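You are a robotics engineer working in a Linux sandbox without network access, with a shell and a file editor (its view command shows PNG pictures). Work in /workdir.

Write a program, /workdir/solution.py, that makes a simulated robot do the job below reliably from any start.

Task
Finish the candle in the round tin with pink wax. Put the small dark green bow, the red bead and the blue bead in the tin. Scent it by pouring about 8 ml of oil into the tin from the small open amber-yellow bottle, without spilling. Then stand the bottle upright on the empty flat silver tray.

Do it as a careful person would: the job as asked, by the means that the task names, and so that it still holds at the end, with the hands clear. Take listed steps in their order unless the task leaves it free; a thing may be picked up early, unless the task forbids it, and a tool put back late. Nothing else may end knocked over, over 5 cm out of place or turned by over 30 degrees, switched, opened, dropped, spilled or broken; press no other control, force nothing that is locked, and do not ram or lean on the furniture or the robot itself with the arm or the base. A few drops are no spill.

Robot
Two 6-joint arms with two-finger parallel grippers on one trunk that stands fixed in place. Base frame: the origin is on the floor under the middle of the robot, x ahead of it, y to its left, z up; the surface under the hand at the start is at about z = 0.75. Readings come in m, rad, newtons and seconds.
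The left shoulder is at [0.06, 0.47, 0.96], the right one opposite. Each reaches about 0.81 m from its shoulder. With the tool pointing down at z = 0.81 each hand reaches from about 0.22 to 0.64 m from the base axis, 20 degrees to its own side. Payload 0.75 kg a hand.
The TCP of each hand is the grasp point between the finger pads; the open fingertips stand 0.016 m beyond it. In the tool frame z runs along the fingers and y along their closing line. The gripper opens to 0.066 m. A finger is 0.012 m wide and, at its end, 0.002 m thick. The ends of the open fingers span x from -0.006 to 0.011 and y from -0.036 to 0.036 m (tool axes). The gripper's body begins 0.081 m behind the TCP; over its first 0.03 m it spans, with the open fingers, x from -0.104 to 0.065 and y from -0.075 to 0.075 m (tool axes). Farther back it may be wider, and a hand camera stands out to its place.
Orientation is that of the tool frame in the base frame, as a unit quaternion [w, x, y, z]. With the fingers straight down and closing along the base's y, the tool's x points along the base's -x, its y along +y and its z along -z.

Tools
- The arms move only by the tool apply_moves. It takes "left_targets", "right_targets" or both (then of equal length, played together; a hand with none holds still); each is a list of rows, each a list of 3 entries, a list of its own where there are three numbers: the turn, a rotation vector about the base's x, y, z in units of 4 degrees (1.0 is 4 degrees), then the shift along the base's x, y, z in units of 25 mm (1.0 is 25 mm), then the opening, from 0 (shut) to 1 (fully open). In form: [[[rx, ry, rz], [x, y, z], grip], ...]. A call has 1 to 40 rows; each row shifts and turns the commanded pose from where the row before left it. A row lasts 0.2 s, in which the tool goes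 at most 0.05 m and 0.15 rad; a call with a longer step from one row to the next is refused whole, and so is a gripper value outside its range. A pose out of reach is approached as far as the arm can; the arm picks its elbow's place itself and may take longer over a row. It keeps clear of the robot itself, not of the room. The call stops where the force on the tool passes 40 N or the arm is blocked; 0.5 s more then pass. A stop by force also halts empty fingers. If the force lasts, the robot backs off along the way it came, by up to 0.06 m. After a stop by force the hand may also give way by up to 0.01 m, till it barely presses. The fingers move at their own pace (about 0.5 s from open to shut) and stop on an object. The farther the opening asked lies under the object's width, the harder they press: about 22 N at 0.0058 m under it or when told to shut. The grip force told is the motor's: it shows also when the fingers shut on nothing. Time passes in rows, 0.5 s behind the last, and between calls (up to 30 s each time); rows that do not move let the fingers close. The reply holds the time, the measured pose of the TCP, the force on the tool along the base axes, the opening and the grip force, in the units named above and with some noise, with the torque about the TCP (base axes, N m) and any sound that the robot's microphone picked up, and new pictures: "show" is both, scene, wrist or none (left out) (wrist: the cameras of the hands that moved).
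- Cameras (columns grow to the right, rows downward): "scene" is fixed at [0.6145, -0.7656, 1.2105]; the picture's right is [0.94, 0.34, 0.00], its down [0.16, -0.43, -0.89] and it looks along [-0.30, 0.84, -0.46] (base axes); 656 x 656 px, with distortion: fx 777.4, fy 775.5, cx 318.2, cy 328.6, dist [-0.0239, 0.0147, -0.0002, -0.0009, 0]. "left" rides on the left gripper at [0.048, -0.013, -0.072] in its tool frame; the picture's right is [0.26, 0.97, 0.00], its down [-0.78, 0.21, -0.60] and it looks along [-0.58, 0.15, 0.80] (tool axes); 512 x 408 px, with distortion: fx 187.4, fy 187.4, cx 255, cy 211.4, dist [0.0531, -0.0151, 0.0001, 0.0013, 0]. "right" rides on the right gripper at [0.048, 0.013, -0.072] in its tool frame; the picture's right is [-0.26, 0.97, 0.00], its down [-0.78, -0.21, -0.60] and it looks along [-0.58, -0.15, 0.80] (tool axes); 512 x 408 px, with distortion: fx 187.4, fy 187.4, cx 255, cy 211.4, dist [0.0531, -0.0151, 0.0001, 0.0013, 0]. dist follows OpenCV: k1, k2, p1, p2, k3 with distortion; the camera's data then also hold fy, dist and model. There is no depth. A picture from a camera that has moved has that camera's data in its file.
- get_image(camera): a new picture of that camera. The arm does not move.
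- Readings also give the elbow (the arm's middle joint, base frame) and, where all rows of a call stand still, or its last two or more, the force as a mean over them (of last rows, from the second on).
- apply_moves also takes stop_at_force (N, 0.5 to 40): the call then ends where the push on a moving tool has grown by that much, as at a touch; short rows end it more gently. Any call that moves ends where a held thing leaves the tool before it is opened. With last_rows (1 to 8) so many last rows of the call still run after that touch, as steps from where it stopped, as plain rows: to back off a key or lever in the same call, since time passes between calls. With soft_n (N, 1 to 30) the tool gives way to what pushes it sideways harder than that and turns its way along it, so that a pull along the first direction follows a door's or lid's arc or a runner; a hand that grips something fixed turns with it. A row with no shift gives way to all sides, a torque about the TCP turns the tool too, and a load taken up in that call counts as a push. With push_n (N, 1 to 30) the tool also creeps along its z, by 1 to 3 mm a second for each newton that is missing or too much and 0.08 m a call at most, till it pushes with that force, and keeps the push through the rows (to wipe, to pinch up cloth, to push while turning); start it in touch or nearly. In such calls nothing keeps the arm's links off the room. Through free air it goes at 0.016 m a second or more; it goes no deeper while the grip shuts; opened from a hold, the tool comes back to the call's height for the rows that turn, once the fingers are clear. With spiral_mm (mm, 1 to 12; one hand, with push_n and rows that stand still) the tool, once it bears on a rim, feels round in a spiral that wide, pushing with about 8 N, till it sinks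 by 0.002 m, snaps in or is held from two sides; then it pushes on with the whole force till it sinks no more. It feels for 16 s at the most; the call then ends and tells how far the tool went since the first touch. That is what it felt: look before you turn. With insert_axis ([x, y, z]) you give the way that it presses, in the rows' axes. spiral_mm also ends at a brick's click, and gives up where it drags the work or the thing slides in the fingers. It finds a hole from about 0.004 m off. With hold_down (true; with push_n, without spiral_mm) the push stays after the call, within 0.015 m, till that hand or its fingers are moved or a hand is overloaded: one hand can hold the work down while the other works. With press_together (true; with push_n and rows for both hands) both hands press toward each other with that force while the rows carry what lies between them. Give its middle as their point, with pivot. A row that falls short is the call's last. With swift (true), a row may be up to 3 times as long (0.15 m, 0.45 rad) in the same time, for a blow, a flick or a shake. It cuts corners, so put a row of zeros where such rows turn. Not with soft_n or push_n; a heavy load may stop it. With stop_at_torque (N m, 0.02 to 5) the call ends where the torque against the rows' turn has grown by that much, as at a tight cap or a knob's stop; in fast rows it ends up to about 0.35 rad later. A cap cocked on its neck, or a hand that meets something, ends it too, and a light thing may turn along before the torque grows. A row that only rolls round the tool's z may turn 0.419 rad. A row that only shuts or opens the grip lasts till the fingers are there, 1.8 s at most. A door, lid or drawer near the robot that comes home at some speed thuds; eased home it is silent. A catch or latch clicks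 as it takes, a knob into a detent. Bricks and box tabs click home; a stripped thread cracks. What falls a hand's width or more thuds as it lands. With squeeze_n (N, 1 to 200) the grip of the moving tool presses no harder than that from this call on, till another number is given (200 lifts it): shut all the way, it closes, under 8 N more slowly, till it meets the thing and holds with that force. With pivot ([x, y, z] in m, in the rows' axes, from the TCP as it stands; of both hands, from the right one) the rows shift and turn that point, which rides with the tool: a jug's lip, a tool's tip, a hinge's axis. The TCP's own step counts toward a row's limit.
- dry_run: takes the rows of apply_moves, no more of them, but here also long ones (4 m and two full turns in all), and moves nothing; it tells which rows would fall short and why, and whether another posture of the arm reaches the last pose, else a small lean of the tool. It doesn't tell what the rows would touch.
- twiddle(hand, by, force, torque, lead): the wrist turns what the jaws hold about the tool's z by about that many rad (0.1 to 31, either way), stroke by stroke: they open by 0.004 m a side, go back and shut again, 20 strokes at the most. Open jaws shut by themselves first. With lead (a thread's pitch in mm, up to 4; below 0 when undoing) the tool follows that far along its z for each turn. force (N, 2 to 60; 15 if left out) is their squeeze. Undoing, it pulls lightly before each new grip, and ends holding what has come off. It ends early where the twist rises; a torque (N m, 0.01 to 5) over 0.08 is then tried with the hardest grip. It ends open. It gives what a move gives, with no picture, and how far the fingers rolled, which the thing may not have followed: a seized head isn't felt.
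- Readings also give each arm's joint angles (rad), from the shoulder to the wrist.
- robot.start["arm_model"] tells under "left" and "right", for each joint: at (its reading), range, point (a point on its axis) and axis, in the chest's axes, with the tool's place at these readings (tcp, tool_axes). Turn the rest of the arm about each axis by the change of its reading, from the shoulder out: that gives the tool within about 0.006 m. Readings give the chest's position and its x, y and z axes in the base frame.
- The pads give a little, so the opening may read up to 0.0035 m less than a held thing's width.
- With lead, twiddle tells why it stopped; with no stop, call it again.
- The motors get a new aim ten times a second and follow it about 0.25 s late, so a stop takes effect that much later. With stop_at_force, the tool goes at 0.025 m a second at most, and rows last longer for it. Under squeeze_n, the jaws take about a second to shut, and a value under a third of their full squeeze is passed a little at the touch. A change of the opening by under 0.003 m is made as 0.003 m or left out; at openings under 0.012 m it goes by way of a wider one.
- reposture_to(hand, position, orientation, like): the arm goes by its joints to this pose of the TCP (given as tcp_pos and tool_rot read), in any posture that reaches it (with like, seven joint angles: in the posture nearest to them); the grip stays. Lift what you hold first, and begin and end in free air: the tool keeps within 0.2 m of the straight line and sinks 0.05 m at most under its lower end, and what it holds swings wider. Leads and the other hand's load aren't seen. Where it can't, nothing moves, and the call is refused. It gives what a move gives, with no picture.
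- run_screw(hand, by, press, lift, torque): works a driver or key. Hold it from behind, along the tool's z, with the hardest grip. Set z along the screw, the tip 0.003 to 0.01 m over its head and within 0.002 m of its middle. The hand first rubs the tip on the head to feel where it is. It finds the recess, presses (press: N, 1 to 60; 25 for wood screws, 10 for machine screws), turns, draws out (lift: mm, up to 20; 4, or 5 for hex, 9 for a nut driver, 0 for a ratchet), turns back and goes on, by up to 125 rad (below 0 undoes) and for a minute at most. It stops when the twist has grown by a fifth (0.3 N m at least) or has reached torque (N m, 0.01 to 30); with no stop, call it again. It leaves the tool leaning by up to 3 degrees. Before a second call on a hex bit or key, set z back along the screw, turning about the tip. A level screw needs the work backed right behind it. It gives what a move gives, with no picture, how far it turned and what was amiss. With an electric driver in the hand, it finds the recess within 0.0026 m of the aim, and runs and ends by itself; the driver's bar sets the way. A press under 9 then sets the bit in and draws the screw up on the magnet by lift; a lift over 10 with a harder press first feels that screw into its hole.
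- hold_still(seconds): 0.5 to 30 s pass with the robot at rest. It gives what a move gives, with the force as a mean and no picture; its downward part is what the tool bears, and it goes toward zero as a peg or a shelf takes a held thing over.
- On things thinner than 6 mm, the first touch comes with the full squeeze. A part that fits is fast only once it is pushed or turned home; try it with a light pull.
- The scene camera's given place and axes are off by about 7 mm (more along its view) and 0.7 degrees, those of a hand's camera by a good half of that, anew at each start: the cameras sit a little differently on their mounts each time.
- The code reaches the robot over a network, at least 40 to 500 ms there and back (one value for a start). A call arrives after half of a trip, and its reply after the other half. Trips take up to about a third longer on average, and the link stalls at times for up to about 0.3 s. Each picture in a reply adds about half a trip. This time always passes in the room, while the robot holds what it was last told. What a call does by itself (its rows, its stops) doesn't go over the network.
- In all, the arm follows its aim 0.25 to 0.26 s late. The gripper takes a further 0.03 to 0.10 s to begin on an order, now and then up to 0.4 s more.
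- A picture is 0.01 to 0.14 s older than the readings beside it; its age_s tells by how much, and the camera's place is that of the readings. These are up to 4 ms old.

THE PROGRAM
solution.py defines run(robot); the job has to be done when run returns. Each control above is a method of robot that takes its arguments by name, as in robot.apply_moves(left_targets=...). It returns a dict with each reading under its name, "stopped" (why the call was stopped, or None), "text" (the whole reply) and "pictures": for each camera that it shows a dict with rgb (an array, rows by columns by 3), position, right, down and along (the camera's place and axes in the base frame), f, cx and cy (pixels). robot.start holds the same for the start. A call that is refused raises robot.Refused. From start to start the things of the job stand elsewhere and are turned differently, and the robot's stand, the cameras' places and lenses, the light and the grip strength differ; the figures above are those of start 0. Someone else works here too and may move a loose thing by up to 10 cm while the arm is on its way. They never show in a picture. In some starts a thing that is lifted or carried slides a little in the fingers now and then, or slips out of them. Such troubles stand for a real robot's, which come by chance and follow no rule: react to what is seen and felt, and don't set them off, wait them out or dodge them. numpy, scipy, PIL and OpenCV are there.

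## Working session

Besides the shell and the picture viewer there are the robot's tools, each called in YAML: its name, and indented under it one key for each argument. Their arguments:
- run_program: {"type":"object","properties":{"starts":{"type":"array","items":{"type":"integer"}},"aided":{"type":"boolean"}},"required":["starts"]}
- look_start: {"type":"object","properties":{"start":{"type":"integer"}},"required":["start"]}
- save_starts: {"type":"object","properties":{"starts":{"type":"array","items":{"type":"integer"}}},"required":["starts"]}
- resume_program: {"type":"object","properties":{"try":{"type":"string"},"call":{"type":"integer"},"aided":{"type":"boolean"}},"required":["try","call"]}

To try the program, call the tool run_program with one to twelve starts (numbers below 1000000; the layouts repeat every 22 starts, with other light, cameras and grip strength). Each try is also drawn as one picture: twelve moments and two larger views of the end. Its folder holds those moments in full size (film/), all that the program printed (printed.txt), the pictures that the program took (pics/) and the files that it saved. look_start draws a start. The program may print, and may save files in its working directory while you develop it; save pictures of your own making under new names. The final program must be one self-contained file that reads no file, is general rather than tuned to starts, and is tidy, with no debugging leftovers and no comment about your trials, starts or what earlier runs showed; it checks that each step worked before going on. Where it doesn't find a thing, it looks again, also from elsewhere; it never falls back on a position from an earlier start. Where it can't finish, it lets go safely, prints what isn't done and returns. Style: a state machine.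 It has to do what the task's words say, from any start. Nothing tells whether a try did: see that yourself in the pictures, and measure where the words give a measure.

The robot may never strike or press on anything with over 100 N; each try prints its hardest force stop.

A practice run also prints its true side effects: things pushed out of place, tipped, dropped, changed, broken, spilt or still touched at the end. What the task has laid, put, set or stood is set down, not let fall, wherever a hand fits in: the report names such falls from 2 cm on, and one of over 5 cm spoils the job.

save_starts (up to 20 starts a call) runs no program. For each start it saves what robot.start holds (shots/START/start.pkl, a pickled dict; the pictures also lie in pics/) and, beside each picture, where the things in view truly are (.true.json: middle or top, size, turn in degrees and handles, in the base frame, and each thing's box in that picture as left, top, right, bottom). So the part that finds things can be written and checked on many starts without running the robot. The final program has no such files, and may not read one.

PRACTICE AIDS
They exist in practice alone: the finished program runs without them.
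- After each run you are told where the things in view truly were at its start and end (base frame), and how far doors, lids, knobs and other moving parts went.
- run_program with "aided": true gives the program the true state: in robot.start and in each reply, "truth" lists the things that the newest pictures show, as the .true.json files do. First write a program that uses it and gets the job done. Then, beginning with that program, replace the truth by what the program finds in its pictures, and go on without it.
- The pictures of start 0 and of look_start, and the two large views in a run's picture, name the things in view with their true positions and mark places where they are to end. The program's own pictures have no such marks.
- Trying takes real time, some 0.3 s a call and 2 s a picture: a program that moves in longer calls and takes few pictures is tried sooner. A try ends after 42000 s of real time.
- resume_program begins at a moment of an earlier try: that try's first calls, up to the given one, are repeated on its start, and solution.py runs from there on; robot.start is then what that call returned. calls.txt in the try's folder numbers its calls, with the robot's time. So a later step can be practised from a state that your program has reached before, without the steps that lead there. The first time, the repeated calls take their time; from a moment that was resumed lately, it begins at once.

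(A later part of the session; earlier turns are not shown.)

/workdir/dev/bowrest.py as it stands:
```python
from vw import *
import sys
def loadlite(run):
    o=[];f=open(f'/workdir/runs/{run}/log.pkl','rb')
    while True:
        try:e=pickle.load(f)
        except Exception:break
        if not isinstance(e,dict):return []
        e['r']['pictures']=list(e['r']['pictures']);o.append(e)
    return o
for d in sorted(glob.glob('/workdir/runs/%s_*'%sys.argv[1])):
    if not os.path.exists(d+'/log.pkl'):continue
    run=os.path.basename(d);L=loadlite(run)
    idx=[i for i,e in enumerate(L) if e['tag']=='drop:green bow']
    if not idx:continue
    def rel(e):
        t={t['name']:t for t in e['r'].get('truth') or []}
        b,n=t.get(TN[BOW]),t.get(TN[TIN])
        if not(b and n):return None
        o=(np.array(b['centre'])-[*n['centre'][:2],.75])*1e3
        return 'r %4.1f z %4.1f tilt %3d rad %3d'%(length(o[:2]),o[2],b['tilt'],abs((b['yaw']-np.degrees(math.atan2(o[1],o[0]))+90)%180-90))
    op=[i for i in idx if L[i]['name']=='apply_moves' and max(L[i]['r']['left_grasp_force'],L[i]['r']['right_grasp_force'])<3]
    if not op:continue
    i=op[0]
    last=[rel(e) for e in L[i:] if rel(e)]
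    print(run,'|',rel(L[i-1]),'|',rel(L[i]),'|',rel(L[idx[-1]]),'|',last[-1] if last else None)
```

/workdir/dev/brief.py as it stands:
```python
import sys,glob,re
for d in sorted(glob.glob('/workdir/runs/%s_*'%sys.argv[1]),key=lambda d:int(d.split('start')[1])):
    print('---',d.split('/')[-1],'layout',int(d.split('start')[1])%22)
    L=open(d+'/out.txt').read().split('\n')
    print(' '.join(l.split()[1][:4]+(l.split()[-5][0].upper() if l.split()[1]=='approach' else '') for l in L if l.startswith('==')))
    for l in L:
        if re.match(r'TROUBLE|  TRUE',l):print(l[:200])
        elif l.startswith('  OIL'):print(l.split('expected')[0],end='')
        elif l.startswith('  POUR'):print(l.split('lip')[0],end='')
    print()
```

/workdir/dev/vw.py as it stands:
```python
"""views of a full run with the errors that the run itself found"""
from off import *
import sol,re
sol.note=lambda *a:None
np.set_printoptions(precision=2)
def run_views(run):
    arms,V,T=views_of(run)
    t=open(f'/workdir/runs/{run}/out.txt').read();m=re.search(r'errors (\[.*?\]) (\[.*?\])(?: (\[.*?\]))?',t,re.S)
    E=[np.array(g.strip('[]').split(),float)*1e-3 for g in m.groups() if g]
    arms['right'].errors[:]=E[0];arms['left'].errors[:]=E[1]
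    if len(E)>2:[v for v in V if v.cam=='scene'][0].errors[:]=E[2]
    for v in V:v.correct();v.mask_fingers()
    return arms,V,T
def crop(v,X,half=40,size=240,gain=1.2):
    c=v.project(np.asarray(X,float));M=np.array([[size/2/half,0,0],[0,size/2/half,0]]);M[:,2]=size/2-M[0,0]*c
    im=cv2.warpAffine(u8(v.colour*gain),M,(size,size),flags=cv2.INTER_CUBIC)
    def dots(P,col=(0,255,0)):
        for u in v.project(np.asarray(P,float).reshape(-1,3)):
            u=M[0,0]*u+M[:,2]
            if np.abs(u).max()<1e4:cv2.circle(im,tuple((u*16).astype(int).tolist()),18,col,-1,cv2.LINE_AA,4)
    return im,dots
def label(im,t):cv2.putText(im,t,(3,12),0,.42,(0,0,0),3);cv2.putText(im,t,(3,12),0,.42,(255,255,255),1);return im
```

run_program:
  starts: [78,83,87,90,91,92,93,94,95,96,97,98]
  aided: true

```text
start 78: the program ran to its end; ended at 411 s after 231 calls; force stops 0; side effects: none; picture: runs/028_start78/film.png
truly, at the start (base frame, m): green resin bow middle [0.509, -0.351, 0.752], turned 69.0 degrees; candle tin middle [0.574, -0.16, 0.763], turned -108.0 degrees; red glass bead middle [0.272, -0.158, 0.757], turned -11.0 degrees; blue glass bead middle [0.409, -0.151, 0.757], turned 113.0 degrees; yellow fragrance oil bottle middle [0.564, -0.011, 0.783], turned -120.0 degrees; cooling tray middle [0.476, 0.197, 0.756], turned 98.0 degrees; white glass bead middle [0.48, -0.31, 0.757], turned -90.0 degrees; tweezers leaf middle [0.655, -0.4, 0.755], turned to -0.0 degrees (shut 6.0, open 0.0); steel tweezers middle [0.668, -0.408, 0.754], turned 1.0 degrees; yellow fragrance oil bottle cap middle [0.36, -0.09, 0.757], turned -90.0 degrees; hot plate dial middle [0.625, -0.021, 0.778], turned to 0.0 degrees (shut 0.0, open 243.0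); pink glass bead middle [0.794, -0.433, 0.757], turned -50.0 degrees
truly, at the end (base frame, m): candle tin middle [0.576, -0.161, 0.763], turned -108.0 degrees; red glass bead middle [0.584, -0.158, 0.761], turned -100.0 degrees; yellow fragrance oil bottle middle [0.413, 0.161, 0.787], turned -106.0 degrees; cooling tray middle [0.476, 0.197, 0.756], turned 98.0 degrees; white glass bead middle [0.48, -0.31, 0.757], turned -90.0 degrees; kitchen scale tare button middle [0.539, 0.725, 0.769], slid to -0.0 (shut 0.0, open 0.002); yellow fragrance oil bottle cap middle [0.36, -0.09, 0.757], turned -90.0 degrees; steel tweezers middle [0.668, -0.408, 0.754], turned 1.0 degrees; tweezers leaf middle [0.655, -0.4, 0.755], turned to -0.0 degrees (shut 6.0, open 0.0)
truly, parts that move: tweezers leaf turns from 6 (shut) to 0 (open) degrees: -0 at the start, -0 to -0 on the way, -0 at the end; hot plate dial turns from 0 (shut) to 243 (open) degrees: 0 at the start, 0 to 0 on the way, 0 at the end; blue socket button slides from 0 (shut) to 3 (open) mm: -0 at the start, -0 to -0 on the way, -0 at the end; green socket button slides from 0 (shut) to 3 (open) mm: -0 at the start, -0 to -0 on the way, -0 at the end; red socket button slides from 0 (shut) to 3 (open) mm: -0 at the start, -0 to -0 on the way, -0 at the end; yellow socket button slides from 0 (shut) to 3 (open) mm: -0 at the start, -0 to -0 on the way, -0 at the end; kitchen scale tare button slides from 0 (shut) to 2 (open) mm: -0 at the start, -0 to -0 on the way, -0 at the end; pink table drawer slides from 0 (shut) to 210 (open) mm: 0 at the start, 0 to 0 on the way, 0 at the end
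nip: the green bow has moved
7.6 ml of 8 ml of oil are poured

start 83: the program ran to its end; ended at 304 s after 172 calls; force stops 0; side effects: none; picture: runs/028_start83/film.png
truly, at the start (base frame, m): green resin bow middle [0.384, -0.289, 0.752], turned 176.0 degrees; candle tin middle [0.587, -0.189, 0.763], turned -11.0 degrees; red glass bead middle [0.317, -0.228, 0.757], turned -132.0 degrees; blue glass bead middle [0.574, -0.286, 0.757], turned -35.0 degrees; yellow fragrance oil bottle middle [0.568, -0.06, 0.783], turned 11.0 degrees; cooling tray middle [0.474, 0.094, 0.756], turned 88.0 degrees; yellow fragrance oil bottle cap middle [0.36, -0.09, 0.757], turned -90.0 degrees; hot plate dial middle [0.625, -0.021, 0.778], turned to 0.0 degrees (shut 0.0, open 243.0); steel stirring spoon middle [0.678, 0.011, 0.858], turned 28.0 degrees; steel melting pot middle [0.669, 0.029, 0.85], turned -97.0 degrees; white glass bead middle [0.48, -0.31, 0.757], turned -90.0 degrees; hot plate middle [0.71, 0.016, 0.785], turned -91.0 degrees; blue socket button middle [0.676, 0.242, 0.781], slid to -0.0 (shut 0.0, open 0.003)
truly, at the end (base frame, m): green resin bow middle [0.584, -0.177, 0.756], turned -160.0 degrees; candle tin middle [0.583, -0.19, 0.763], turned -31.0 degrees; red glass bead middle [0.588, -0.203, 0.76], turned -144.0 degrees; blue glass bead middle [0.571, -0.196, 0.761], turned 44.0 degrees; yellow fragrance oil bottle middle [0.432, 0.1, 0.787], turned 30.0 degrees; cooling tray middle [0.474, 0.094, 0.756], turned 88.0 degrees; white glass bead middle [0.48, -0.31, 0.757], turned -90.0 degrees; glue gun plug middle [0.613, 0.482, 0.757], turned -70.0 degrees; kitchen scale tare button middle [0.539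, 0.725, 0.769], slid to -0.0 (shut 0.0, open 0.002); steel tweezers middle [0.668, -0.408, 0.754], turned 1.0 degrees; tweezers leaf middle [0.655, -0.4, 0.755], turned to -0.0 degrees (shut 6.0, open 0.0); yellow fragrance oil bottle cap middle [0.36, -0.09, 0.757], turned -90.0 degrees
truly, parts that move: hot plate dial turns from 0 (shut) to 243 (open) degrees: 0 at the start, 0 to 0 on the way, 0 at the end; blue socket button slides from 0 (shut) to 3 (open) mm: -0 at the start, -0 to -0 on the way, -0 at the end; tweezers leaf turns from 6 (shut) to 0 (open) degrees: -0 at the start, -0 to -0 on the way, -0 at the end; yellow socket button slides from 0 (shut) to 3 (open) mm: -0 at the start, -0 to -0 on the way, -0 at the end; green socket button slides from 0 (shut) to 3 (open) mm: -0 at the start, -0 to -0 on the way, -0 at the end; red socket button slides from 0 (shut) to 3 (open) mm: -0 at the start, -0 to -0 on the way, -0 at the end; kitchen scale tare button slides from 0 (shut) to 2 (open) mm: -0 at the start, -0 to -0 on the way, -0 at the end
7.6 ml of 8 ml of oil are poured

start 87: the program ran to its end; ended at 406 s after 221 calls; force stops 0; side effects: none; picture: runs/028_start87/film.png
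truly, at the start (base frame, m): green resin bow middle [0.34, -0.2, 0.752], turned 115.0 degrees; candle tin middle [0.496, -0.1, 0.763], turned -43.0 degrees; red glass bead middle [0.419, -0.003, 0.757], turned 165.0 degrees; blue glass bead middle [0.571, -0.247, 0.757], turned -138.0 degrees; yellow fragrance oil bottle middle [0.552, -0.021, 0.783], turned 36.0 degrees; cooling tray middle [0.327, 0.209, 0.756], turned 15.0 degrees; yellow fragrance oil bottle cap middle [0.36, -0.04, 0.757], turned -90.0 degrees; hot plate dial middle [0.625, 0.029, 0.778], turned to 0.0 degrees (shut 0.0, open 243.0); steel stirring spoon middle [0.678, 0.061, 0.858], turned 28.0 degrees; white glass bead middle [0.48, -0.26, 0.757], turned -90.0 degrees; steel melting pot middle [0.669, 0.079, 0.85], turned -97.0 degrees; hot plate middle [0.71, 0.066, 0.785], turned -91.0 degrees
truly, at the end (base frame, m): candle tin middle [0.497, -0.1, 0.763], turned -42.0 degrees; red glass bead middle [0.5, -0.115, 0.76], turned -139.0 degrees; blue glass bead middle [0.505, -0.101, 0.761], turned 178.0 degrees; yellow fragrance oil bottle middle [0.34, 0.148, 0.787], turned 119.0 degrees; cooling tray middle [0.327, 0.209, 0.756], turned 15.0 degrees; white glass bead middle [0.48, -0.26, 0.757], turned -90.0 degrees; glue gun plug middle [0.613, 0.533, 0.757], turned -70.0 degrees; steel tweezers middle [0.668, -0.358, 0.754], turned 1.0 degrees; tweezers leaf middle [0.655, -0.349, 0.755], turned to -0.0 degrees (shut 6.0, open 0.0)
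truly, parts that move: hot plate dial turns from 0 (shut) to 243 (open) degrees: 0 at the start, 0 to 0 on the way, 0 at the end; tweezers leaf turns from 6 (shut) to 0 (open) degrees: -0 at the start, -0 to -0 on the way, -0 at the end; blue socket button slides from 0 (shut) to 3 (open) mm: -0 at the start, -0 to -0 on the way, -0 at the end; yellow socket button slides from 0 (shut) to 3 (open) mm: -0 at the start, -0 to -0 on the way, -0 at the end; green socket button slides from 0 (shut) to 3 (open) mm: -0 at the start, -0 to -0 on the way, -0 at the end; pink table drawer slides from 0 (shut) to 210 (open) mm: 0 at the start, 0 to 0 on the way, 0 at the end
approach: the bottle is out of reach
8.2 ml of 8 ml of oil are poured

start 90: the program ran to its end; ended at 326 s after 224 calls; force stops 0; side effects: none; picture: runs/028_start90/film.png
truly, at the start (base frame, m): green resin bow middle [0.414, -0.301, 0.752], turned 44.0 degrees; candle tin middle [0.548, -0.047, 0.763], turned 115.0 degrees; red glass bead middle [0.336, -0.193, 0.757], turned 175.0 degrees; blue glass bead middle [0.415, -0.23, 0.757], turned -61.0 degrees; yellow fragrance oil bottle middle [0.482, 0.035, 0.783], turned 92.0 degrees; cooling tray middle [0.411, 0.208, 0.756], turned 174.0 degrees; white glass bead middle [0.48, -0.26, 0.757], turned -90.0 degrees; yellow fragrance oil bottle cap middle [0.36, -0.04, 0.757], turned -90.0 degrees; hot plate dial middle [0.625, 0.029, 0.778], turned to 0.0 degrees (shut 0.0, open 243.0); steel stirring spoon middle [0.678, 0.061, 0.858], turned 28.0 degrees; steel melting pot middle [0.669, 0.079, 0.85], turned -97.0 degrees; tweezers leaf middle [0.655, -0.35, 0.755], turned to -0.0 degrees (shut 6.0, open 0.0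); steel tweezers middle [0.668, -0.358, 0.754], turned 1.0 degrees; hot plate middle [0.71, 0.066, 0.785], turned -91.0 degrees
truly, at the end (base frame, m): candle tin middle [0.549, -0.048, 0.763], turned 111.0 degrees; red glass bead middle [0.549, -0.036, 0.761], turned -155.0 degrees; blue glass bead middle [0.536, -0.05, 0.761], turned -90.0 degrees; yellow fragrance oil bottle middle [0.404, 0.14, 0.787], turned 118.0 degrees; cooling tray middle [0.411, 0.208, 0.756], turned 174.0 degrees; white glass bead middle [0.48, -0.26, 0.757], turned -90.0 degrees; steel tweezers middle [0.668, -0.358, 0.754], turned 1.0 degrees; tweezers leaf middle [0.655, -0.35, 0.755], turned to -0.0 degrees (shut 6.0, open 0.0)
truly, parts that move: hot plate dial turns from 0 (shut) to 243 (open) degrees: 0 at the start, 0 to 0 on the way, 0 at the end; tweezers leaf turns from 6 (shut) to 0 (open) degrees: -0 at the start, -0 to -0 on the way, -0 at the end; blue socket button slides from 0 (shut) to 3 (open) mm: -0 at the start, -0 to -0 on the way, -0 at the end; yellow socket button slides from 0 (shut) to 3 (open) mm: -0 at the start, -0 to -0 on the way, -0 at the end; green socket button slides from 0 (shut) to 3 (open) mm: -0 at the start, -0 to -0 on the way, -0 at the end
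7.6 ml of 8 ml of oil are poured

start 91: the program ran to its end; ended at 456 s after 281 calls; force stops 0; side effects: none; picture: runs/028_start91/film.png
truly, at the start (base frame, m): green resin bow middle [0.568, -0.156, 0.752], turned 160.0 degrees; candle tin middle [0.452, -0.055, 0.763], turned 167.0 degrees; red glass bead middle [0.285, -0.091, 0.757], turned 46.0 degrees; blue glass bead middle [0.606, -0.232, 0.757], turned 146.0 degrees; yellow fragrance oil bottle middle [0.569, 0.026, 0.783], turned -3.0 degrees; cooling tray middle [0.408, 0.227, 0.756], turned 154.0 degrees; yellow fragrance oil bottle cap middle [0.36, -0.04, 0.757], turned -90.0 degrees; white glass bead middle [0.48, -0.26, 0.757], turned -90.0 degrees; hot plate dial middle [0.625, 0.029, 0.778], turned to 0.0 degrees (shut 0.0, open 243.0); steel stirring spoon middle [0.678, 0.061, 0.858], turned 28.0 degrees; steel melting pot middle [0.669, 0.079, 0.85], turned -97.0 degrees; tweezers leaf middle [0.655, -0.35, 0.755], turned to -0.0 degrees (shut 6.0, open 0.0); steel tweezers middle [0.668, -0.358, 0.754], turned 1.0 degrees; hot plate middle [0.71, 0.066, 0.785], turned -91.0 degrees; blue socket button middle [0.676, 0.292, 0.781], slid to -0.0 (shut 0.0, open 0.003); hot plate plug middle [0.712, 0.27, 0.791], turned -95.0 degrees
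truly, at the end (base frame, m): green resin bow middle [0.445, -0.061, 0.756], turned 160.0 degrees; candle tin middle [0.452, -0.054, 0.763], turned 166.0 degrees; red glass bead middle [0.462, -0.042, 0.76], turned 82.0 degrees; blue glass bead middle [0.444, -0.043, 0.761], turned -86.0 degrees; yellow fragrance oil bottle middle [0.375, 0.169, 0.787], turned 14.0 degrees; cooling tray middle [0.408, 0.227, 0.756], turned 154.0 degrees; white glass bead middle [0.48, -0.26, 0.757], turned -90.0 degrees; steel tweezers middle [0.668, -0.358, 0.754], turned 1.0 degrees; tweezers leaf middle [0.655, -0.35, 0.755], turned to -0.0 degrees (shut 6.0, open 0.0)
truly, parts that move: hot plate dial turns from 0 (shut) to 243 (open) degrees: 0 at the start, 0 to 0 on the way, 0 at the end; tweezers leaf turns from 6 (shut) to 0 (open) degrees: -0 at the start, -0 to -0 on the way, -0 at the end; blue socket button slides from 0 (shut) to 3 (open) mm: -0 at the start, -0 to -0 on the way, -0 at the end; yellow socket button slides from 0 (shut) to 3 (open) mm: -0 at the start, -0 to -0 on the way, -0 at the end; green socket button slides from 0 (shut) to 3 (open) mm: -0 at the start, -0 to -0 on the way, -0 at the end
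7.5 ml of 8 ml of oil are poured

start 92: the program ran to its end; ended at 339 s after 196 calls; force stops 0; side effects: none; picture: runs/028_start92/film.png
truly, at the start (base frame, m): green resin bow middle [0.447, -0.082, 0.752], turned 16.0 degrees; candle tin middle [0.546, -0.047, 0.763], turned 22.0 degrees; red glass bead middle [0.305, -0.153, 0.757], turned -64.0 degrees; blue glass bead middle [0.455, -0.299, 0.757], turned -159.0 degrees; yellow fragrance oil bottle middle [0.568, 0.037, 0.783], turned 78.0 degrees; cooling tray middle [0.298, 0.219, 0.756], turned 6.0 degrees; white glass bead middle [0.48, -0.26, 0.757], turned -90.0 degrees; yellow fragrance oil bottle cap middle [0.36, -0.04, 0.757], turned -90.0 degrees; tweezers leaf middle [0.655, -0.349, 0.755], turned to -0.0 degrees (shut 6.0, open 0.0); steel tweezers middle [0.668, -0.358, 0.754], turned 1.0 degrees; hot plate dial middle [0.625, 0.029, 0.778], turned to 0.0 degrees (shut 0.0, open 243.0); steel stirring spoon middle [0.678, 0.061, 0.858], turned 28.0 degrees
truly, at the end (base frame, m): green resin bow middle [0.552, -0.06, 0.756], turned 28.0 degrees; candle tin middle [0.545, -0.048, 0.763], turned 21.0 degrees; red glass bead middle [0.549, -0.037, 0.761], turned -46.0 degrees; blue glass bead middle [0.537, -0.049, 0.761], turned -160.0 degrees; yellow fragrance oil bottle middle [0.303, 0.181, 0.787], turned 137.0 degrees; cooling tray middle [0.298, 0.219, 0.756], turned 6.0 degrees; white glass bead middle [0.48, -0.26, 0.757], turned -90.0 degrees; steel tweezers middle [0.668, -0.358, 0.754], turned 1.0 degrees; tweezers leaf middle [0.655, -0.349, 0.755], turned to -0.0 degrees (shut 6.0, open 0.0)
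truly, parts that move: tweezers leaf turns from 6 (shut) to 0 (open) degrees: -0 at the start, -0 to -0 on the way, -0 at the end; hot plate dial turns from 0 (shut) to 243 (open) degrees: 0 at the start, 0 to 0 on the way, 0 at the end; blue socket button slides from 0 (shut) to 3 (open) mm: -0 at the start, -0 to -0 on the way, -0 at the end; yellow socket button slides from 0 (shut) to 3 (open) mm: -0 at the start, -0 to -0 on the way, -0 at the end; green socket button slides from 0 (shut) to 3 (open) mm: -0 at the start, -0 to -0 on the way, -0 at the end; red socket button slides from 0 (shut) to 3 (open) mm: -0 at the start, -0 to -0 on the way, -0 at the end; pink table drawer slides from 0 (shut) to 210 (open) mm: 0 at the start, 0 to 0 on the way, 0 at the end
7.5 ml of 8 ml of oil are poured

start 93: the program ran to its end; ended at 300 s after 180 calls; force stops 0; side effects: none; picture: runs/028_start93/film.png
truly, at the start (base frame, m): green resin bow middle [0.361, -0.268, 0.752], turned 87.0 degrees; candle tin middle [0.556, -0.106, 0.763], turned -174.0 degrees; red glass bead middle [0.356, -0.132, 0.757], turned 132.0 degrees; blue glass bead middle [0.493, -0.222, 0.757], turned 57.0 degrees; yellow fragrance oil bottle middle [0.572, -0.011, 0.783], turned 4.0 degrees; cooling tray middle [0.349, 0.225, 0.756], turned -46.0 degrees; yellow fragrance oil bottle cap middle [0.36, -0.09, 0.757], turned -90.0 degrees; hot plate dial middle [0.625, -0.021, 0.778], turned to 0.0 degrees (shut 0.0, open 243.0); steel stirring spoon middle [0.678, 0.011, 0.858], turned 28.0 degrees; steel melting pot middle [0.669, 0.029, 0.85], turned -97.0 degrees; hot plate middle [0.71, 0.016, 0.785], turned -91.0 degrees; white glass bead middle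 [0.48, -0.31, 0.757], turned -90.0 degrees; blue socket button middle [0.676, 0.242, 0.781], slid to -0.0 (shut 0.0, open 0.003); hot plate plug middle [0.712, 0.22, 0.791], turned -95.0 degrees
truly, at the end (base frame, m): green resin bow middle [0.561, -0.113, 0.756], turned 22.0 degrees; candle tin middle [0.557, -0.107, 0.763], turned -178.0 degrees; red glass bead middle [0.568, -0.098, 0.761], turned 89.0 degrees; blue glass bead middle [0.553, -0.097, 0.761], turned 48.0 degrees; yellow fragrance oil bottle middle [0.298, 0.179, 0.787], turned 34.0 degrees; cooling tray middle [0.349, 0.225, 0.756], turned -46.0 degrees; white glass bead middle [0.48, -0.31, 0.757], turned -90.0 degrees; steel tweezers middle [0.668, -0.408, 0.754], turned 1.0 degrees; yellow fragrance oil bottle cap middle [0.36, -0.09, 0.757], turned -90.0 degrees; tweezers leaf middle [0.655, -0.4, 0.755], turned to -0.0 degrees (shut 6.0, open 0.0)
truly, parts that move: hot plate dial turns from 0 (shut) to 243 (open) degrees: 0 at the start, 0 to 0 on the way, 0 at the end; blue socket button slides from 0 (shut) to 3 (open) mm: -0 at the start, -0 to -0 on the way, -0 at the end; tweezers leaf turns from 6 (shut) to 0 (open) degrees: -0 at the start, -0 to -0 on the way, -0 at the end; yellow socket button slides from 0 (shut) to 3 (open) mm: -0 at the start, -0 to -0 on the way, -0 at the end; green socket button slides from 0 (shut) to 3 (open) mm: -0 at the start, -0 to -0 on the way, -0 at the end; red socket button slides from 0 (shut) to 3 (open) mm: -0 at the start, -0 to -0 on the way, -0 at the end; orange socket button slides from 0 (shut) to 3 (open) mm: -0 at the start, -0 to -0 on the way, -0 at the end
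7.8 ml of 8 ml of oil are poured

start 94: the program ran to its end; ended at 339 s after 185 calls; force stops 0; side effects: none; picture: runs/028_start94/film.png
truly, at the start (base frame, m): green resin bow middle [0.411, -0.176, 0.752], turned -172.0 degrees; candle tin middle [0.365, -0.1, 0.763], turned -33.0 degrees; red glass bead middle [0.254, -0.218, 0.757], turned -68.0 degrees; blue glass bead middle [0.525, -0.046, 0.757], turned -84.0 degrees; yellow fragrance oil bottle middle [0.383, 0.077, 0.783], turned -18.0 degrees; cooling tray middle [0.358, 0.286, 0.756], turned -3.0 degrees; yellow fragrance oil bottle cap middle [0.31, 0.01, 0.757], turned -90.0 degrees; hot plate dial middle [0.575, 0.079, 0.778], turned to 0.0 degrees (shut 0.0, open 243.0); steel stirring spoon middle [0.628, 0.111, 0.858], turned 28.0 degrees; steel melting pot middle [0.619, 0.129, 0.85], turned -97.0 degrees; white glass bead middle [0.43, -0.21, 0.757], turned -90.0 degrees; hot plate middle [0.66, 0.116, 0.785], turned -91.0 degrees; blue socket button middle [0.626, 0.342, 0.781], slid to -0.0 (shut 0.0, open 0.003); hot plate plug middle [0.662, 0.32, 0.791], turned -95.0 degrees
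truly, at the end (base frame, m): candle tin middle [0.354, -0.107, 0.763], turned -46.0 degrees; red glass bead middle [0.358, -0.098, 0.761], turned 167.0 degrees; blue glass bead middle [0.367, -0.112, 0.761], turned 179.0 degrees; yellow fragrance oil bottle middle [0.357, 0.287, 0.787], turned 71.0 degrees; cooling tray middle [0.358, 0.286, 0.756], turned -3.0 degrees; white glass bead middle [0.43, -0.21, 0.757], turned -90.0 degrees; glue gun plug middle [0.563, 0.582, 0.757], turned -70.0 degrees; green socket button middle [0.635, 0.454, 0.781], slid to -0.0 (shut 0.0, open 0.003); glue gun cord middle [0.626, 0.473, 0.763]; blue socket button middle [0.626, 0.342, 0.781], slid to -0.0 (shut 0.0, open 0.003); red socket button middle [0.64, 0.511, 0.781], slid to -0.0 (shut 0.0, open 0.003); orange socket button middle [0.644, 0.567, 0.781], slid to -0.0 (shut 0.0, open 0.003); power strip middle [0.654, 0.458, 0.765], turned -95.0 degrees; hot plate plug middle [0.662, 0.32, 0.791], turned -95.0 degrees
truly, parts that move: hot plate dial turns from 0 (shut) to 243 (open) degrees: 0 at the start, 0 to 0 on the way, 0 at the end; blue socket button slides from 0 (shut) to 3 (open) mm: -0 at the start, -0 to -0 on the way, -0 at the end; tweezers leaf turns from 6 (shut) to 0 (open) degrees: -0 at the start, -0 to -0 on the way, -0 at the end; yellow socket button slides from 0 (shut) to 3 (open) mm: -0 at the start, -0 to -0 on the way, -0 at the end; green socket button slides from 0 (shut) to 3 (open) mm: -0 at the start, -0 to -0 on the way, -0 at the end; pink table drawer slides from 0 (shut) to 210 (open) mm: 0 at the start, 0 to 0 on the way, 0 at the end; red socket button slides from 0 (shut) to 3 (open) mm: -0 at the start, -0 to -0 on the way, -0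 at the end; orange socket button slides from 0 (shut) to 3 (open) mm: -0 at the start, -0 to -0 on the way, -0 at the end
8.2 ml of 8 ml of oil are poured

start 95: the program ran to its end; ended at 488 s after 308 calls; force stops 0; side effects: none; picture: runs/028_start95/film.png
truly, at the start (base frame, m): green resin bow middle [0.323, -0.055, 0.752], turned 102.0 degrees; candle tin middle [0.554, -0.046, 0.763], turned 69.0 degrees; red glass bead middle [0.411, -0.157, 0.757], turned -43.0 degrees; blue glass bead middle [0.445, 0.011, 0.757], turned 65.0 degrees; yellow fragrance oil bottle middle [0.525, 0.106, 0.783], turned 127.0 degrees; cooling tray middle [0.474, 0.25, 0.756], turned -70.0 degrees; yellow fragrance oil bottle cap middle [0.36, 0.01, 0.757], turned -90.0 degrees; white glass bead middle [0.48, -0.21, 0.757], turned -90.0 degrees; hot plate dial middle [0.625, 0.079, 0.778], turned to 0.0 degrees (shut 0.0, open 243.0); tweezers leaf middle [0.655, -0.299, 0.755], turned to -0.0 degrees (shut 6.0, open 0.0)
truly, at the end (base frame, m): candle tin middle [0.552, -0.047, 0.763], turned 71.0 degrees; red glass bead middle [0.541, -0.038, 0.761], turned 92.0 degrees; blue glass bead middle [0.565, -0.047, 0.761], turned 49.0 degrees; yellow fragrance oil bottle middle [0.478, 0.253, 0.787], turned 10.0 degrees; cooling tray middle [0.474, 0.25, 0.756], turned -70.0 degrees; white glass bead middle [0.48, -0.21, 0.757], turned -90.0 degrees; glue gun plug middle [0.613, 0.583, 0.757], turned -70.0 degrees; green socket button middle [0.685, 0.454, 0.781], slid to -0.0 (shut 0.0, open 0.003); glue gun cord middle [0.676, 0.473, 0.763]
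truly, parts that move: hot plate dial turns from 0 (shut) to 243 (open) degrees: 0 at the start, 0 to 0 on the way, 0 at the end; tweezers leaf turns from 6 (shut) to 0 (open) degrees: -0 at the start, -0 to -0 on the way, -0 at the end; blue socket button slides from 0 (shut) to 3 (open) mm: -0 at the start, -0 to -0 on the way, -0 at the end; yellow socket button slides from 0 (shut) to 3 (open) mm: -0 at the start, -0 to -0 on the way, -0 at the end; green socket button slides from 0 (shut) to 3 (open) mm: -0 at the start, -0 to -0 on the way, -0 at the end
drop: the right arm stopped: stopped in row 8 (right hand): the held thing left the tool; the commanded pose is now the measured one
7.9 ml of 8 ml of oil are poured

start 96: the program ran to its end; ended at 341 s after 216 calls; force stops 0; side effects: none; picture: runs/028_start96/film.png
truly, at the start (base frame, m): green resin bow middle [0.415, -0.36, 0.752], turned -37.0 degrees; candle tin middle [0.57, -0.192, 0.763], turned 94.0 degrees; red glass bead middle [0.301, -0.215, 0.757], turned -70.0 degrees; blue glass bead middle [0.64, -0.288, 0.757], turned 55.0 degrees; yellow fragrance oil bottle middle [0.547, -0.096, 0.783], turned -110.0 degrees; cooling tray middle [0.485, 0.159, 0.756], turned -165.0 degrees; yellow fragrance oil bottle cap middle [0.36, -0.09, 0.757], turned -90.0 degrees; white glass bead middle [0.48, -0.31, 0.757], turned -90.0 degrees; hot plate dial middle [0.625, -0.021, 0.778], turned to 0.0 degrees (shut 0.0, open 243.0); steel stirring spoon middle [0.678, 0.011, 0.858], turned 28.0 degrees; steel melting pot middle [0.669, 0.029, 0.85], turned -97.0 degrees; tweezers leaf middle [0.655, -0.4, 0.755], turned to -0.0 degrees (shut 6.0, open 0.0); steel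 tweezers middle [0.668, -0.408, 0.754], turned 1.0 degrees; hot plate middle [0.71, 0.016, 0.785], turned -91.0 degrees; blue socket button middle [0.676, 0.242, 0.781], slid to -0.0 (shut 0.0, open 0.003); hot plate plug middle [0.712, 0.22, 0.791], turned -95.0 degrees
truly, at the end (base frame, m): candle tin middle [0.569, -0.193, 0.763], turned 93.0 degrees; red glass bead middle [0.571, -0.181, 0.761], turned -60.0 degrees; blue glass bead middle [0.579, -0.196, 0.76], turned 18.0 degrees; yellow fragrance oil bottle middle [0.48, 0.085, 0.787], turned -78.0 degrees; cooling tray middle [0.485, 0.159, 0.756], turned -165.0 degrees; white glass bead middle [0.48, -0.31, 0.757], turned -90.0 degrees; glue gun plug middle [0.613, 0.482, 0.757], turned -70.0 degrees; kitchen scale tare button middle [0.539, 0.725, 0.769], slid to -0.0 (shut 0.0, open 0.002); steel tweezers middle [0.668, -0.408, 0.754], turned 1.0 degrees; tweezers leaf middle [0.655, -0.4, 0.755], turned to -0.0 degrees (shut 6.0, open 0.0); yellow fragrance oil bottle cap middle [0.36, -0.09, 0.757], turned -90.0 degrees
truly, parts that move: hot plate dial turns from 0 (shut) to 243 (open) degrees: 0 at the start, 0 to 0 on the way, 0 at the end; tweezers leaf turns from 6 (shut) to 0 (open) degrees: -0 at the start, -0 to -0 on the way, -0 at the end; blue socket button slides from 0 (shut) to 3 (open) mm: -0 at the start, -0 to -0 on the way, -0 at the end; yellow socket button slides from 0 (shut) to 3 (open) mm: -0 at the start, -0 to -0 on the way, -0 at the end; green socket button slides from 0 (shut) to 3 (open) mm: -0 at the start, -0 to -0 on the way, -0 at the end; red socket button slides from 0 (shut) to 3 (open) mm: -0 at the start, -0 to -0 on the way, -0 at the end; kitchen scale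 tare button slides from 0 (shut) to 2 (open) mm: -0 at the start, -0 to -0 on the way, -0 at the end; pink table drawer slides from 0 (shut) to 210 (open) mm: 0 at the start, 0 to 0 on the way, 0 at the end
7.5 ml of 8 ml of oil are poured

start 97: the program ran to its end; ended at 422 s after 231 calls; force stops 0; side effects: none; picture: runs/028_start97/film.png
truly, at the start (base frame, m): green resin bow middle [0.346, -0.144, 0.752], turned -133.0 degrees; candle tin middle [0.435, -0.156, 0.763], turned 81.0 degrees; red glass bead middle [0.417, -0.263, 0.757], turned -67.0 degrees; blue glass bead middle [0.543, -0.155, 0.757], turned 23.0 degrees; yellow fragrance oil bottle middle [0.416, -0.076, 0.783], turned 57.0 degrees; cooling tray middle [0.468, 0.117, 0.756], turned 152.0 degrees; white glass bead middle [0.48, -0.31, 0.757], turned -90.0 degrees; yellow fragrance oil bottle cap middle [0.36, -0.09, 0.757], turned -90.0 degrees; tweezers leaf middle [0.655, -0.399, 0.755], turned to -0.0 degrees (shut 6.0, open 0.0); steel tweezers middle [0.668, -0.408, 0.754], turned 1.0 degrees; hot plate dial middle [0.625, -0.021, 0.778], turned to 0.0 degrees (shut 0.0, open 243.0); steel stirring spoon middle [0.678, 0.011, 0.858], turned 28.0 degrees
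truly, at the end (base frame, m): candle tin middle [0.435, -0.155, 0.763], turned 85.0 degrees; red glass bead middle [0.448, -0.156, 0.76], turned 19.0 degrees; blue glass bead middle [0.435, -0.164, 0.761], turned -32.0 degrees; yellow fragrance oil bottle middle [0.445, 0.078, 0.787], turned 108.0 degrees; cooling tray middle [0.468, 0.117, 0.756], turned 152.0 degrees; white glass bead middle [0.48, -0.31, 0.757], turned -90.0 degrees; steel tweezers middle [0.668, -0.408, 0.754], turned 1.0 degrees; tweezers leaf middle [0.655, -0.399, 0.755], turned to -0.0 degrees (shut 6.0, open 0.0); yellow fragrance oil bottle cap middle [0.36, -0.09, 0.757], turned -90.0 degrees
truly, parts that move: tweezers leaf turns from 6 (shut) to 0 (open) degrees: -0 at the start, -0 to -0 on the way, -0 at the end; hot plate dial turns from 0 (shut) to 243 (open) degrees: 0 at the start, 0 to 0 on the way, 0 at the end; yellow socket button slides from 0 (shut) to 3 (open) mm: -0 at the start, -0 to -0 on the way, -0 at the end; green socket button slides from 0 (shut) to 3 (open) mm: -0 at the start, -0 to -0 on the way, -0 at the end; red socket button slides from 0 (shut) to 3 (open) mm: -0 at the start, -0 to -0 on the way, -0 at the end; orange socket button slides from 0 (shut) to 3 (open) mm: -0 at the start, -0 to -0 on the way, -0 at the end; blue socket button slides from 0 (shut) to 3 (open) mm: -0 at the start, -0 to -0 on the way, -0 at the end; kitchen scale tare button slides from 0 (shut) to 2 (open) mm: -0 at the start, -0 to -0 on the way, -0 at the end
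drop: the red bead is not seen in the tin
7.6 ml of 8 ml of oil are poured

start 98: the program ran to its end; ended at 312 s after 208 calls; force stops 0; side effects: none; picture: runs/028_start98/film.png
truly, at the start (base frame, m): green resin bow middle [0.502, -0.058, 0.752], turned -20.0 degrees; candle tin middle [0.395, -0.064, 0.763], turned 143.0 degrees; red glass bead middle [0.263, -0.097, 0.757], turned -137.0 degrees; blue glass bead middle [0.554, -0.204, 0.757], turned 3.0 degrees; yellow fragrance oil bottle middle [0.451, 0.098, 0.783], turned -108.0 degrees; cooling tray middle [0.425, 0.275, 0.756], turned -82.0 degrees; white glass bead middle [0.43, -0.21, 0.757], turned -90.0 degrees; yellow fragrance oil bottle cap middle [0.31, 0.01, 0.757], turned -90.0 degrees; steel stirring spoon middle [0.628, 0.111, 0.858], turned 28.0 degrees; hot plate dial middle [0.575, 0.079, 0.778], turned to 0.0 degrees (shut 0.0, open 243.0); steel melting pot middle [0.619, 0.129, 0.85], turned -97.0 degrees; tweezers leaf middle [0.605, -0.3, 0.755], turned to -0.0 degrees (shut 6.0, open 0.0); hot plate middle [0.66, 0.116, 0.785], turned -91.0 degrees; steel tweezers middle [0.618, -0.308, 0.754], turned 1.0 degrees; blue socket button middle [0.626, 0.342, 0.781], slid to -0.0 (shut 0.0, open 0.003); hot plate plug middle [0.662, 0.32, 0.791], turned -95.0 degrees
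truly, at the end (base frame, m): candle tin middle [0.395, -0.064, 0.763], turned 143.0 degrees; red glass bead middle [0.391, -0.054, 0.761], turned -171.0 degrees; blue glass bead middle [0.404, -0.063, 0.761], turned 25.0 degrees; yellow fragrance oil bottle middle [0.425, 0.276, 0.787], turned -68.0 degrees; cooling tray middle [0.425, 0.275, 0.756], turned -82.0 degrees; white glass bead middle [0.43, -0.21, 0.757], turned -90.0 degrees; glue gun plug middle [0.563, 0.582, 0.757], turned -70.0 degrees; yellow socket button middle [0.631, 0.399, 0.781], slid to -0.0 (shut 0.0, open 0.003); green socket button middle [0.635, 0.454, 0.781], slid to -0.0 (shut 0.0, open 0.003); glue gun cord middle [0.626, 0.473, 0.763]; blue socket button middle [0.626, 0.342, 0.781], slid to -0.0 (shut 0.0, open 0.003); red socket button middle [0.64, 0.511, 0.781], slid to -0.0 (shut 0.0, open 0.003); orange socket button middle [0.644, 0.567, 0.781], slid to -0.0 (shut 0.0, open 0.003); power strip middle [0.654, 0.458, 0.765], turned -95.0 degrees; hot plate plug middle [0.662, 0.32, 0.791], turned -95.0 degrees
truly, parts that move: hot plate dial turns from 0 (shut) to 243 (open) degrees: 0 at the start, 0 to 0 on the way, 0 at the end; tweezers leaf turns from 6 (shut) to 0 (open) degrees: -0 at the start, -0 to -0 on the way, -0 at the end; blue socket button slides from 0 (shut) to 3 (open) mm: -0 at the start, -0 to -0 on the way, -0 at the end; yellow socket button slides from 0 (shut) to 3 (open) mm: -0 at the start, -0 to -0 on the way, -0 at the end; green socket button slides from 0 (shut) to 3 (open) mm: -0 at the start, -0 to -0 on the way, -0 at the end; red socket button slides from 0 (shut) to 3 (open) mm: -0 at the start, -0 to -0 on the way, -0 at the end; orange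 socket button slides from 0 (shut) to 3 (open) mm: -0 at the start, -0 to -0 on the way, -0 at the end
8.2 ml of 8 ml of oil are poured
```

```bash
cd /workdir/dev; sed -i "s#glob.glob('/workdir/runs/0\[012\]\*')#glob.glob('/workdir/runs/%s_*'%sys.argv[1])#" bowrest.py; python3 bowrest.py 028; grep -h "wax green" ../runs/028_*/out.txt | tr '\n' ';'; echo; python3 brief.py 028 | grep -v "OIL\|^$"
```

```text
028_start78 | r 12.0 z 20.0 tilt   9 rad  53 | r 11.0 z  6.0 tilt   0 rad  72 | r 11.0 z  6.0 tilt   0 rad  72 | r 11.4 z  6.0 tilt   0 rad  84
028_start83 | r 11.4 z 22.0 tilt  20 rad  76 | r 13.0 z  6.0 tilt   0 rad  66 | r 13.0 z  6.0 tilt   0 rad  66 | r 13.0 z  6.0 tilt   0 rad  65
028_start87 | r  9.8 z 25.0 tilt  11 rad  84 | r 11.4 z  6.0 tilt 180 rad  67 | r 11.4 z  6.0 tilt 180 rad  67 | r 11.7 z  6.0 tilt 180 rad  74
028_start90 | r 10.8 z 27.0 tilt  30 rad  86 | r 10.8 z  6.0 tilt   0 rad  87 | r 10.8 z  6.0 tilt   0 rad  86 | r 12.2 z  7.0 tilt   2 rad  84
028_start91 | r 11.2 z 21.0 tilt  11 rad  64 | r  9.8 z  7.0 tilt   1 rad  77 | r  9.8 z  7.0 tilt   1 rad  77 | r  9.9 z  6.0 tilt   0 rad  65
028_start92 | r 12.1 z 22.0 tilt  20 rad  83 | r 12.1 z  7.0 tilt   2 rad  84 | r 12.1 z  6.0 tilt   0 rad  85 | r 13.9 z  6.0 tilt   0 rad  87
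028_start93 | r  9.2 z 24.0 tilt  20 rad  79 | r  9.2 z  6.0 tilt   0 rad  69 | r  8.5 z  6.0 tilt   0 rad  72 | r  7.2 z  6.0 tilt   0 rad  78
028_start94 | r 10.3 z 21.0 tilt  20 rad  89 | r 13.4 z  6.0 tilt   0 rad  89 | r 12.5 z  6.0 tilt   0 rad  88 | r 12.8 z  6.0 tilt   0 rad  89
028_start95 | r 140.1 z 45.0 tilt   1 rad  57 | r 62.2 z  2.0 tilt   0 rad  37 | r  9.2 z  6.0 tilt   0 rad  76 | r  9.4 z  6.0 tilt   0 rad  35
028_start96 | r 12.2 z 20.0 tilt  11 rad  80 | r 12.2 z  6.0 tilt   0 rad  80 | r 12.2 z  6.0 tilt   0 rad  80 | r 13.3 z  6.0 tilt   0 rad  85
028_start97 | r 11.0 z 23.0 tilt  10 rad  64 | r 11.0 z  6.0 tilt   0 rad  59 | r 10.0 z  6.0 tilt   0 rad  60 | r 10.0 z  6.0 tilt   0 rad  60
028_start98 | r 10.8 z 21.0 tilt  19 rad  67 | r  9.5 z  6.0 tilt   0 rad  70 | r  9.5 z  6.0 tilt   0 rad  70 | r 12.6 z  6.0 tilt   0 rad  70
  wax green bow 1741 33;  wax green bow 1741 46;  wax green bow 1741 35;  wax green bow 1741 54;  wax green bow 1741 49;  wax green bow 1741 55;  wax green bow 1741 38;  wax green bow 1741 28;  wax green bow 1741 27;  wax green bow 1741 50;  wax green bow 1741 58;  wax green bow 1741 47;  wax green bow 1741 54;  wax green bow 1741 40;  wax green bow 1741 37;  wax green bow 1741 72;  wax green bow 1741 61;  wax green bow 1741 47;  wax green bow 1741 50;  wax green bow 1741 56;  wax green bow 1741 53;  wax green bow 1737 78;  wax green bow 1741 39;  wax green bow 1741 42;  wax green bow 1741 57;  wax green bow 1741 50;  wax green bow 1741 46;  wax green bow 1741 56;  wax green bow 1741 52;  wax green bow 1741 38;  wax green bow 1741 43;  wax green bow 1741 46;  wax green bow 1741 47;  wax green bow 1741 31;  wax green bow 1712 41;  wax green bow 1741 55;  wax green bow 1741 36;
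--- 028_start78 layout 12
surv choo apprR nip reco surv choo apprR nip deli drop choo apprR nip deli drop choo apprR nip deli drop choo apprR gras deli pour pour pour stan insp choo park
TROUBLE the green bow has moved
--- 028_start83 layout 17
surv choo apprR nip deli drop choo apprR nip deli drop choo apprR nip deli drop choo apprR gras deli pour pour pour stan insp choo park
--- 028_start87 layout 21
surv choo apprR nip deli drop choo apprR nip deli drop choo apprR nip deli drop choo apprR reco surv choo apprR gras deli pour pour pour pour stan insp choo park
TROUBLE the bottle is out of reach
--- 028_start90 layout 2
surv choo apprR nip deli drop choo apprR nip deli drop choo apprR nip deli drop choo apprR gras deli pour pour pour pour regr choo apprR gras deli pour pour stan insp choo park
--- 028_start91 layout 3
surv choo apprR nip deli drop choo apprR nip deli drop choo apprR nip deli drop choo apprR gras deli pour pour pour pour pour pour pour pour pour regr choo apprR gras deli pour pour stan insp choo park
--- 028_start92 layout 4
surv choo apprR nip deli drop choo apprR nip deli drop choo apprR nip deli drop choo apprR gras deli pour pour pour pour stan insp choo park
--- 028_start93 layout 5
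surv choo apprR nip deli drop choo apprR nip deli drop choo apprR nip deli drop choo apprR gras deli pour pour pour pour stan insp choo park
--- 028_start94 layout 6
surv choo apprR nip deli drop choo apprR nip deli drop choo apprR nip deli drop choo apprL gras deli pour pour pour pour stan insp choo park
--- 028_start95 layout 7
surv choo apprR nip deli drop reco surv choo apprR nip deli drop choo apprR nip deli drop choo apprR nip deli drop choo apprL gras deli pour pour hand choo apprL gras deli pour pour pour pour pour stan insp choo park
TROUBLE the right arm stopped: stopped in row 8 (right hand): the held thing left the tool; the commanded pose is now the measured one
--- 028_start96 layout 8
surv choo apprR nip deli drop choo apprR nip deli drop choo apprR nip deli drop choo apprR gras deli pour pour pour pour pour pour pour stan insp choo park
--- 028_start97 layout 9
surv choo apprR nip deli drop choo apprR nip deli drop reco surv choo apprR nip deli drop choo apprR nip deli drop choo apprR gras deli pour pour pour stan insp choo park
TROUBLE the red bead is not seen in the tin
--- 028_start98 layout 10
surv choo apprR nip deli drop choo apprR nip deli drop choo apprR nip deli drop choo apprL gras deli pour pour pour pour pour stan insp choo park
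```

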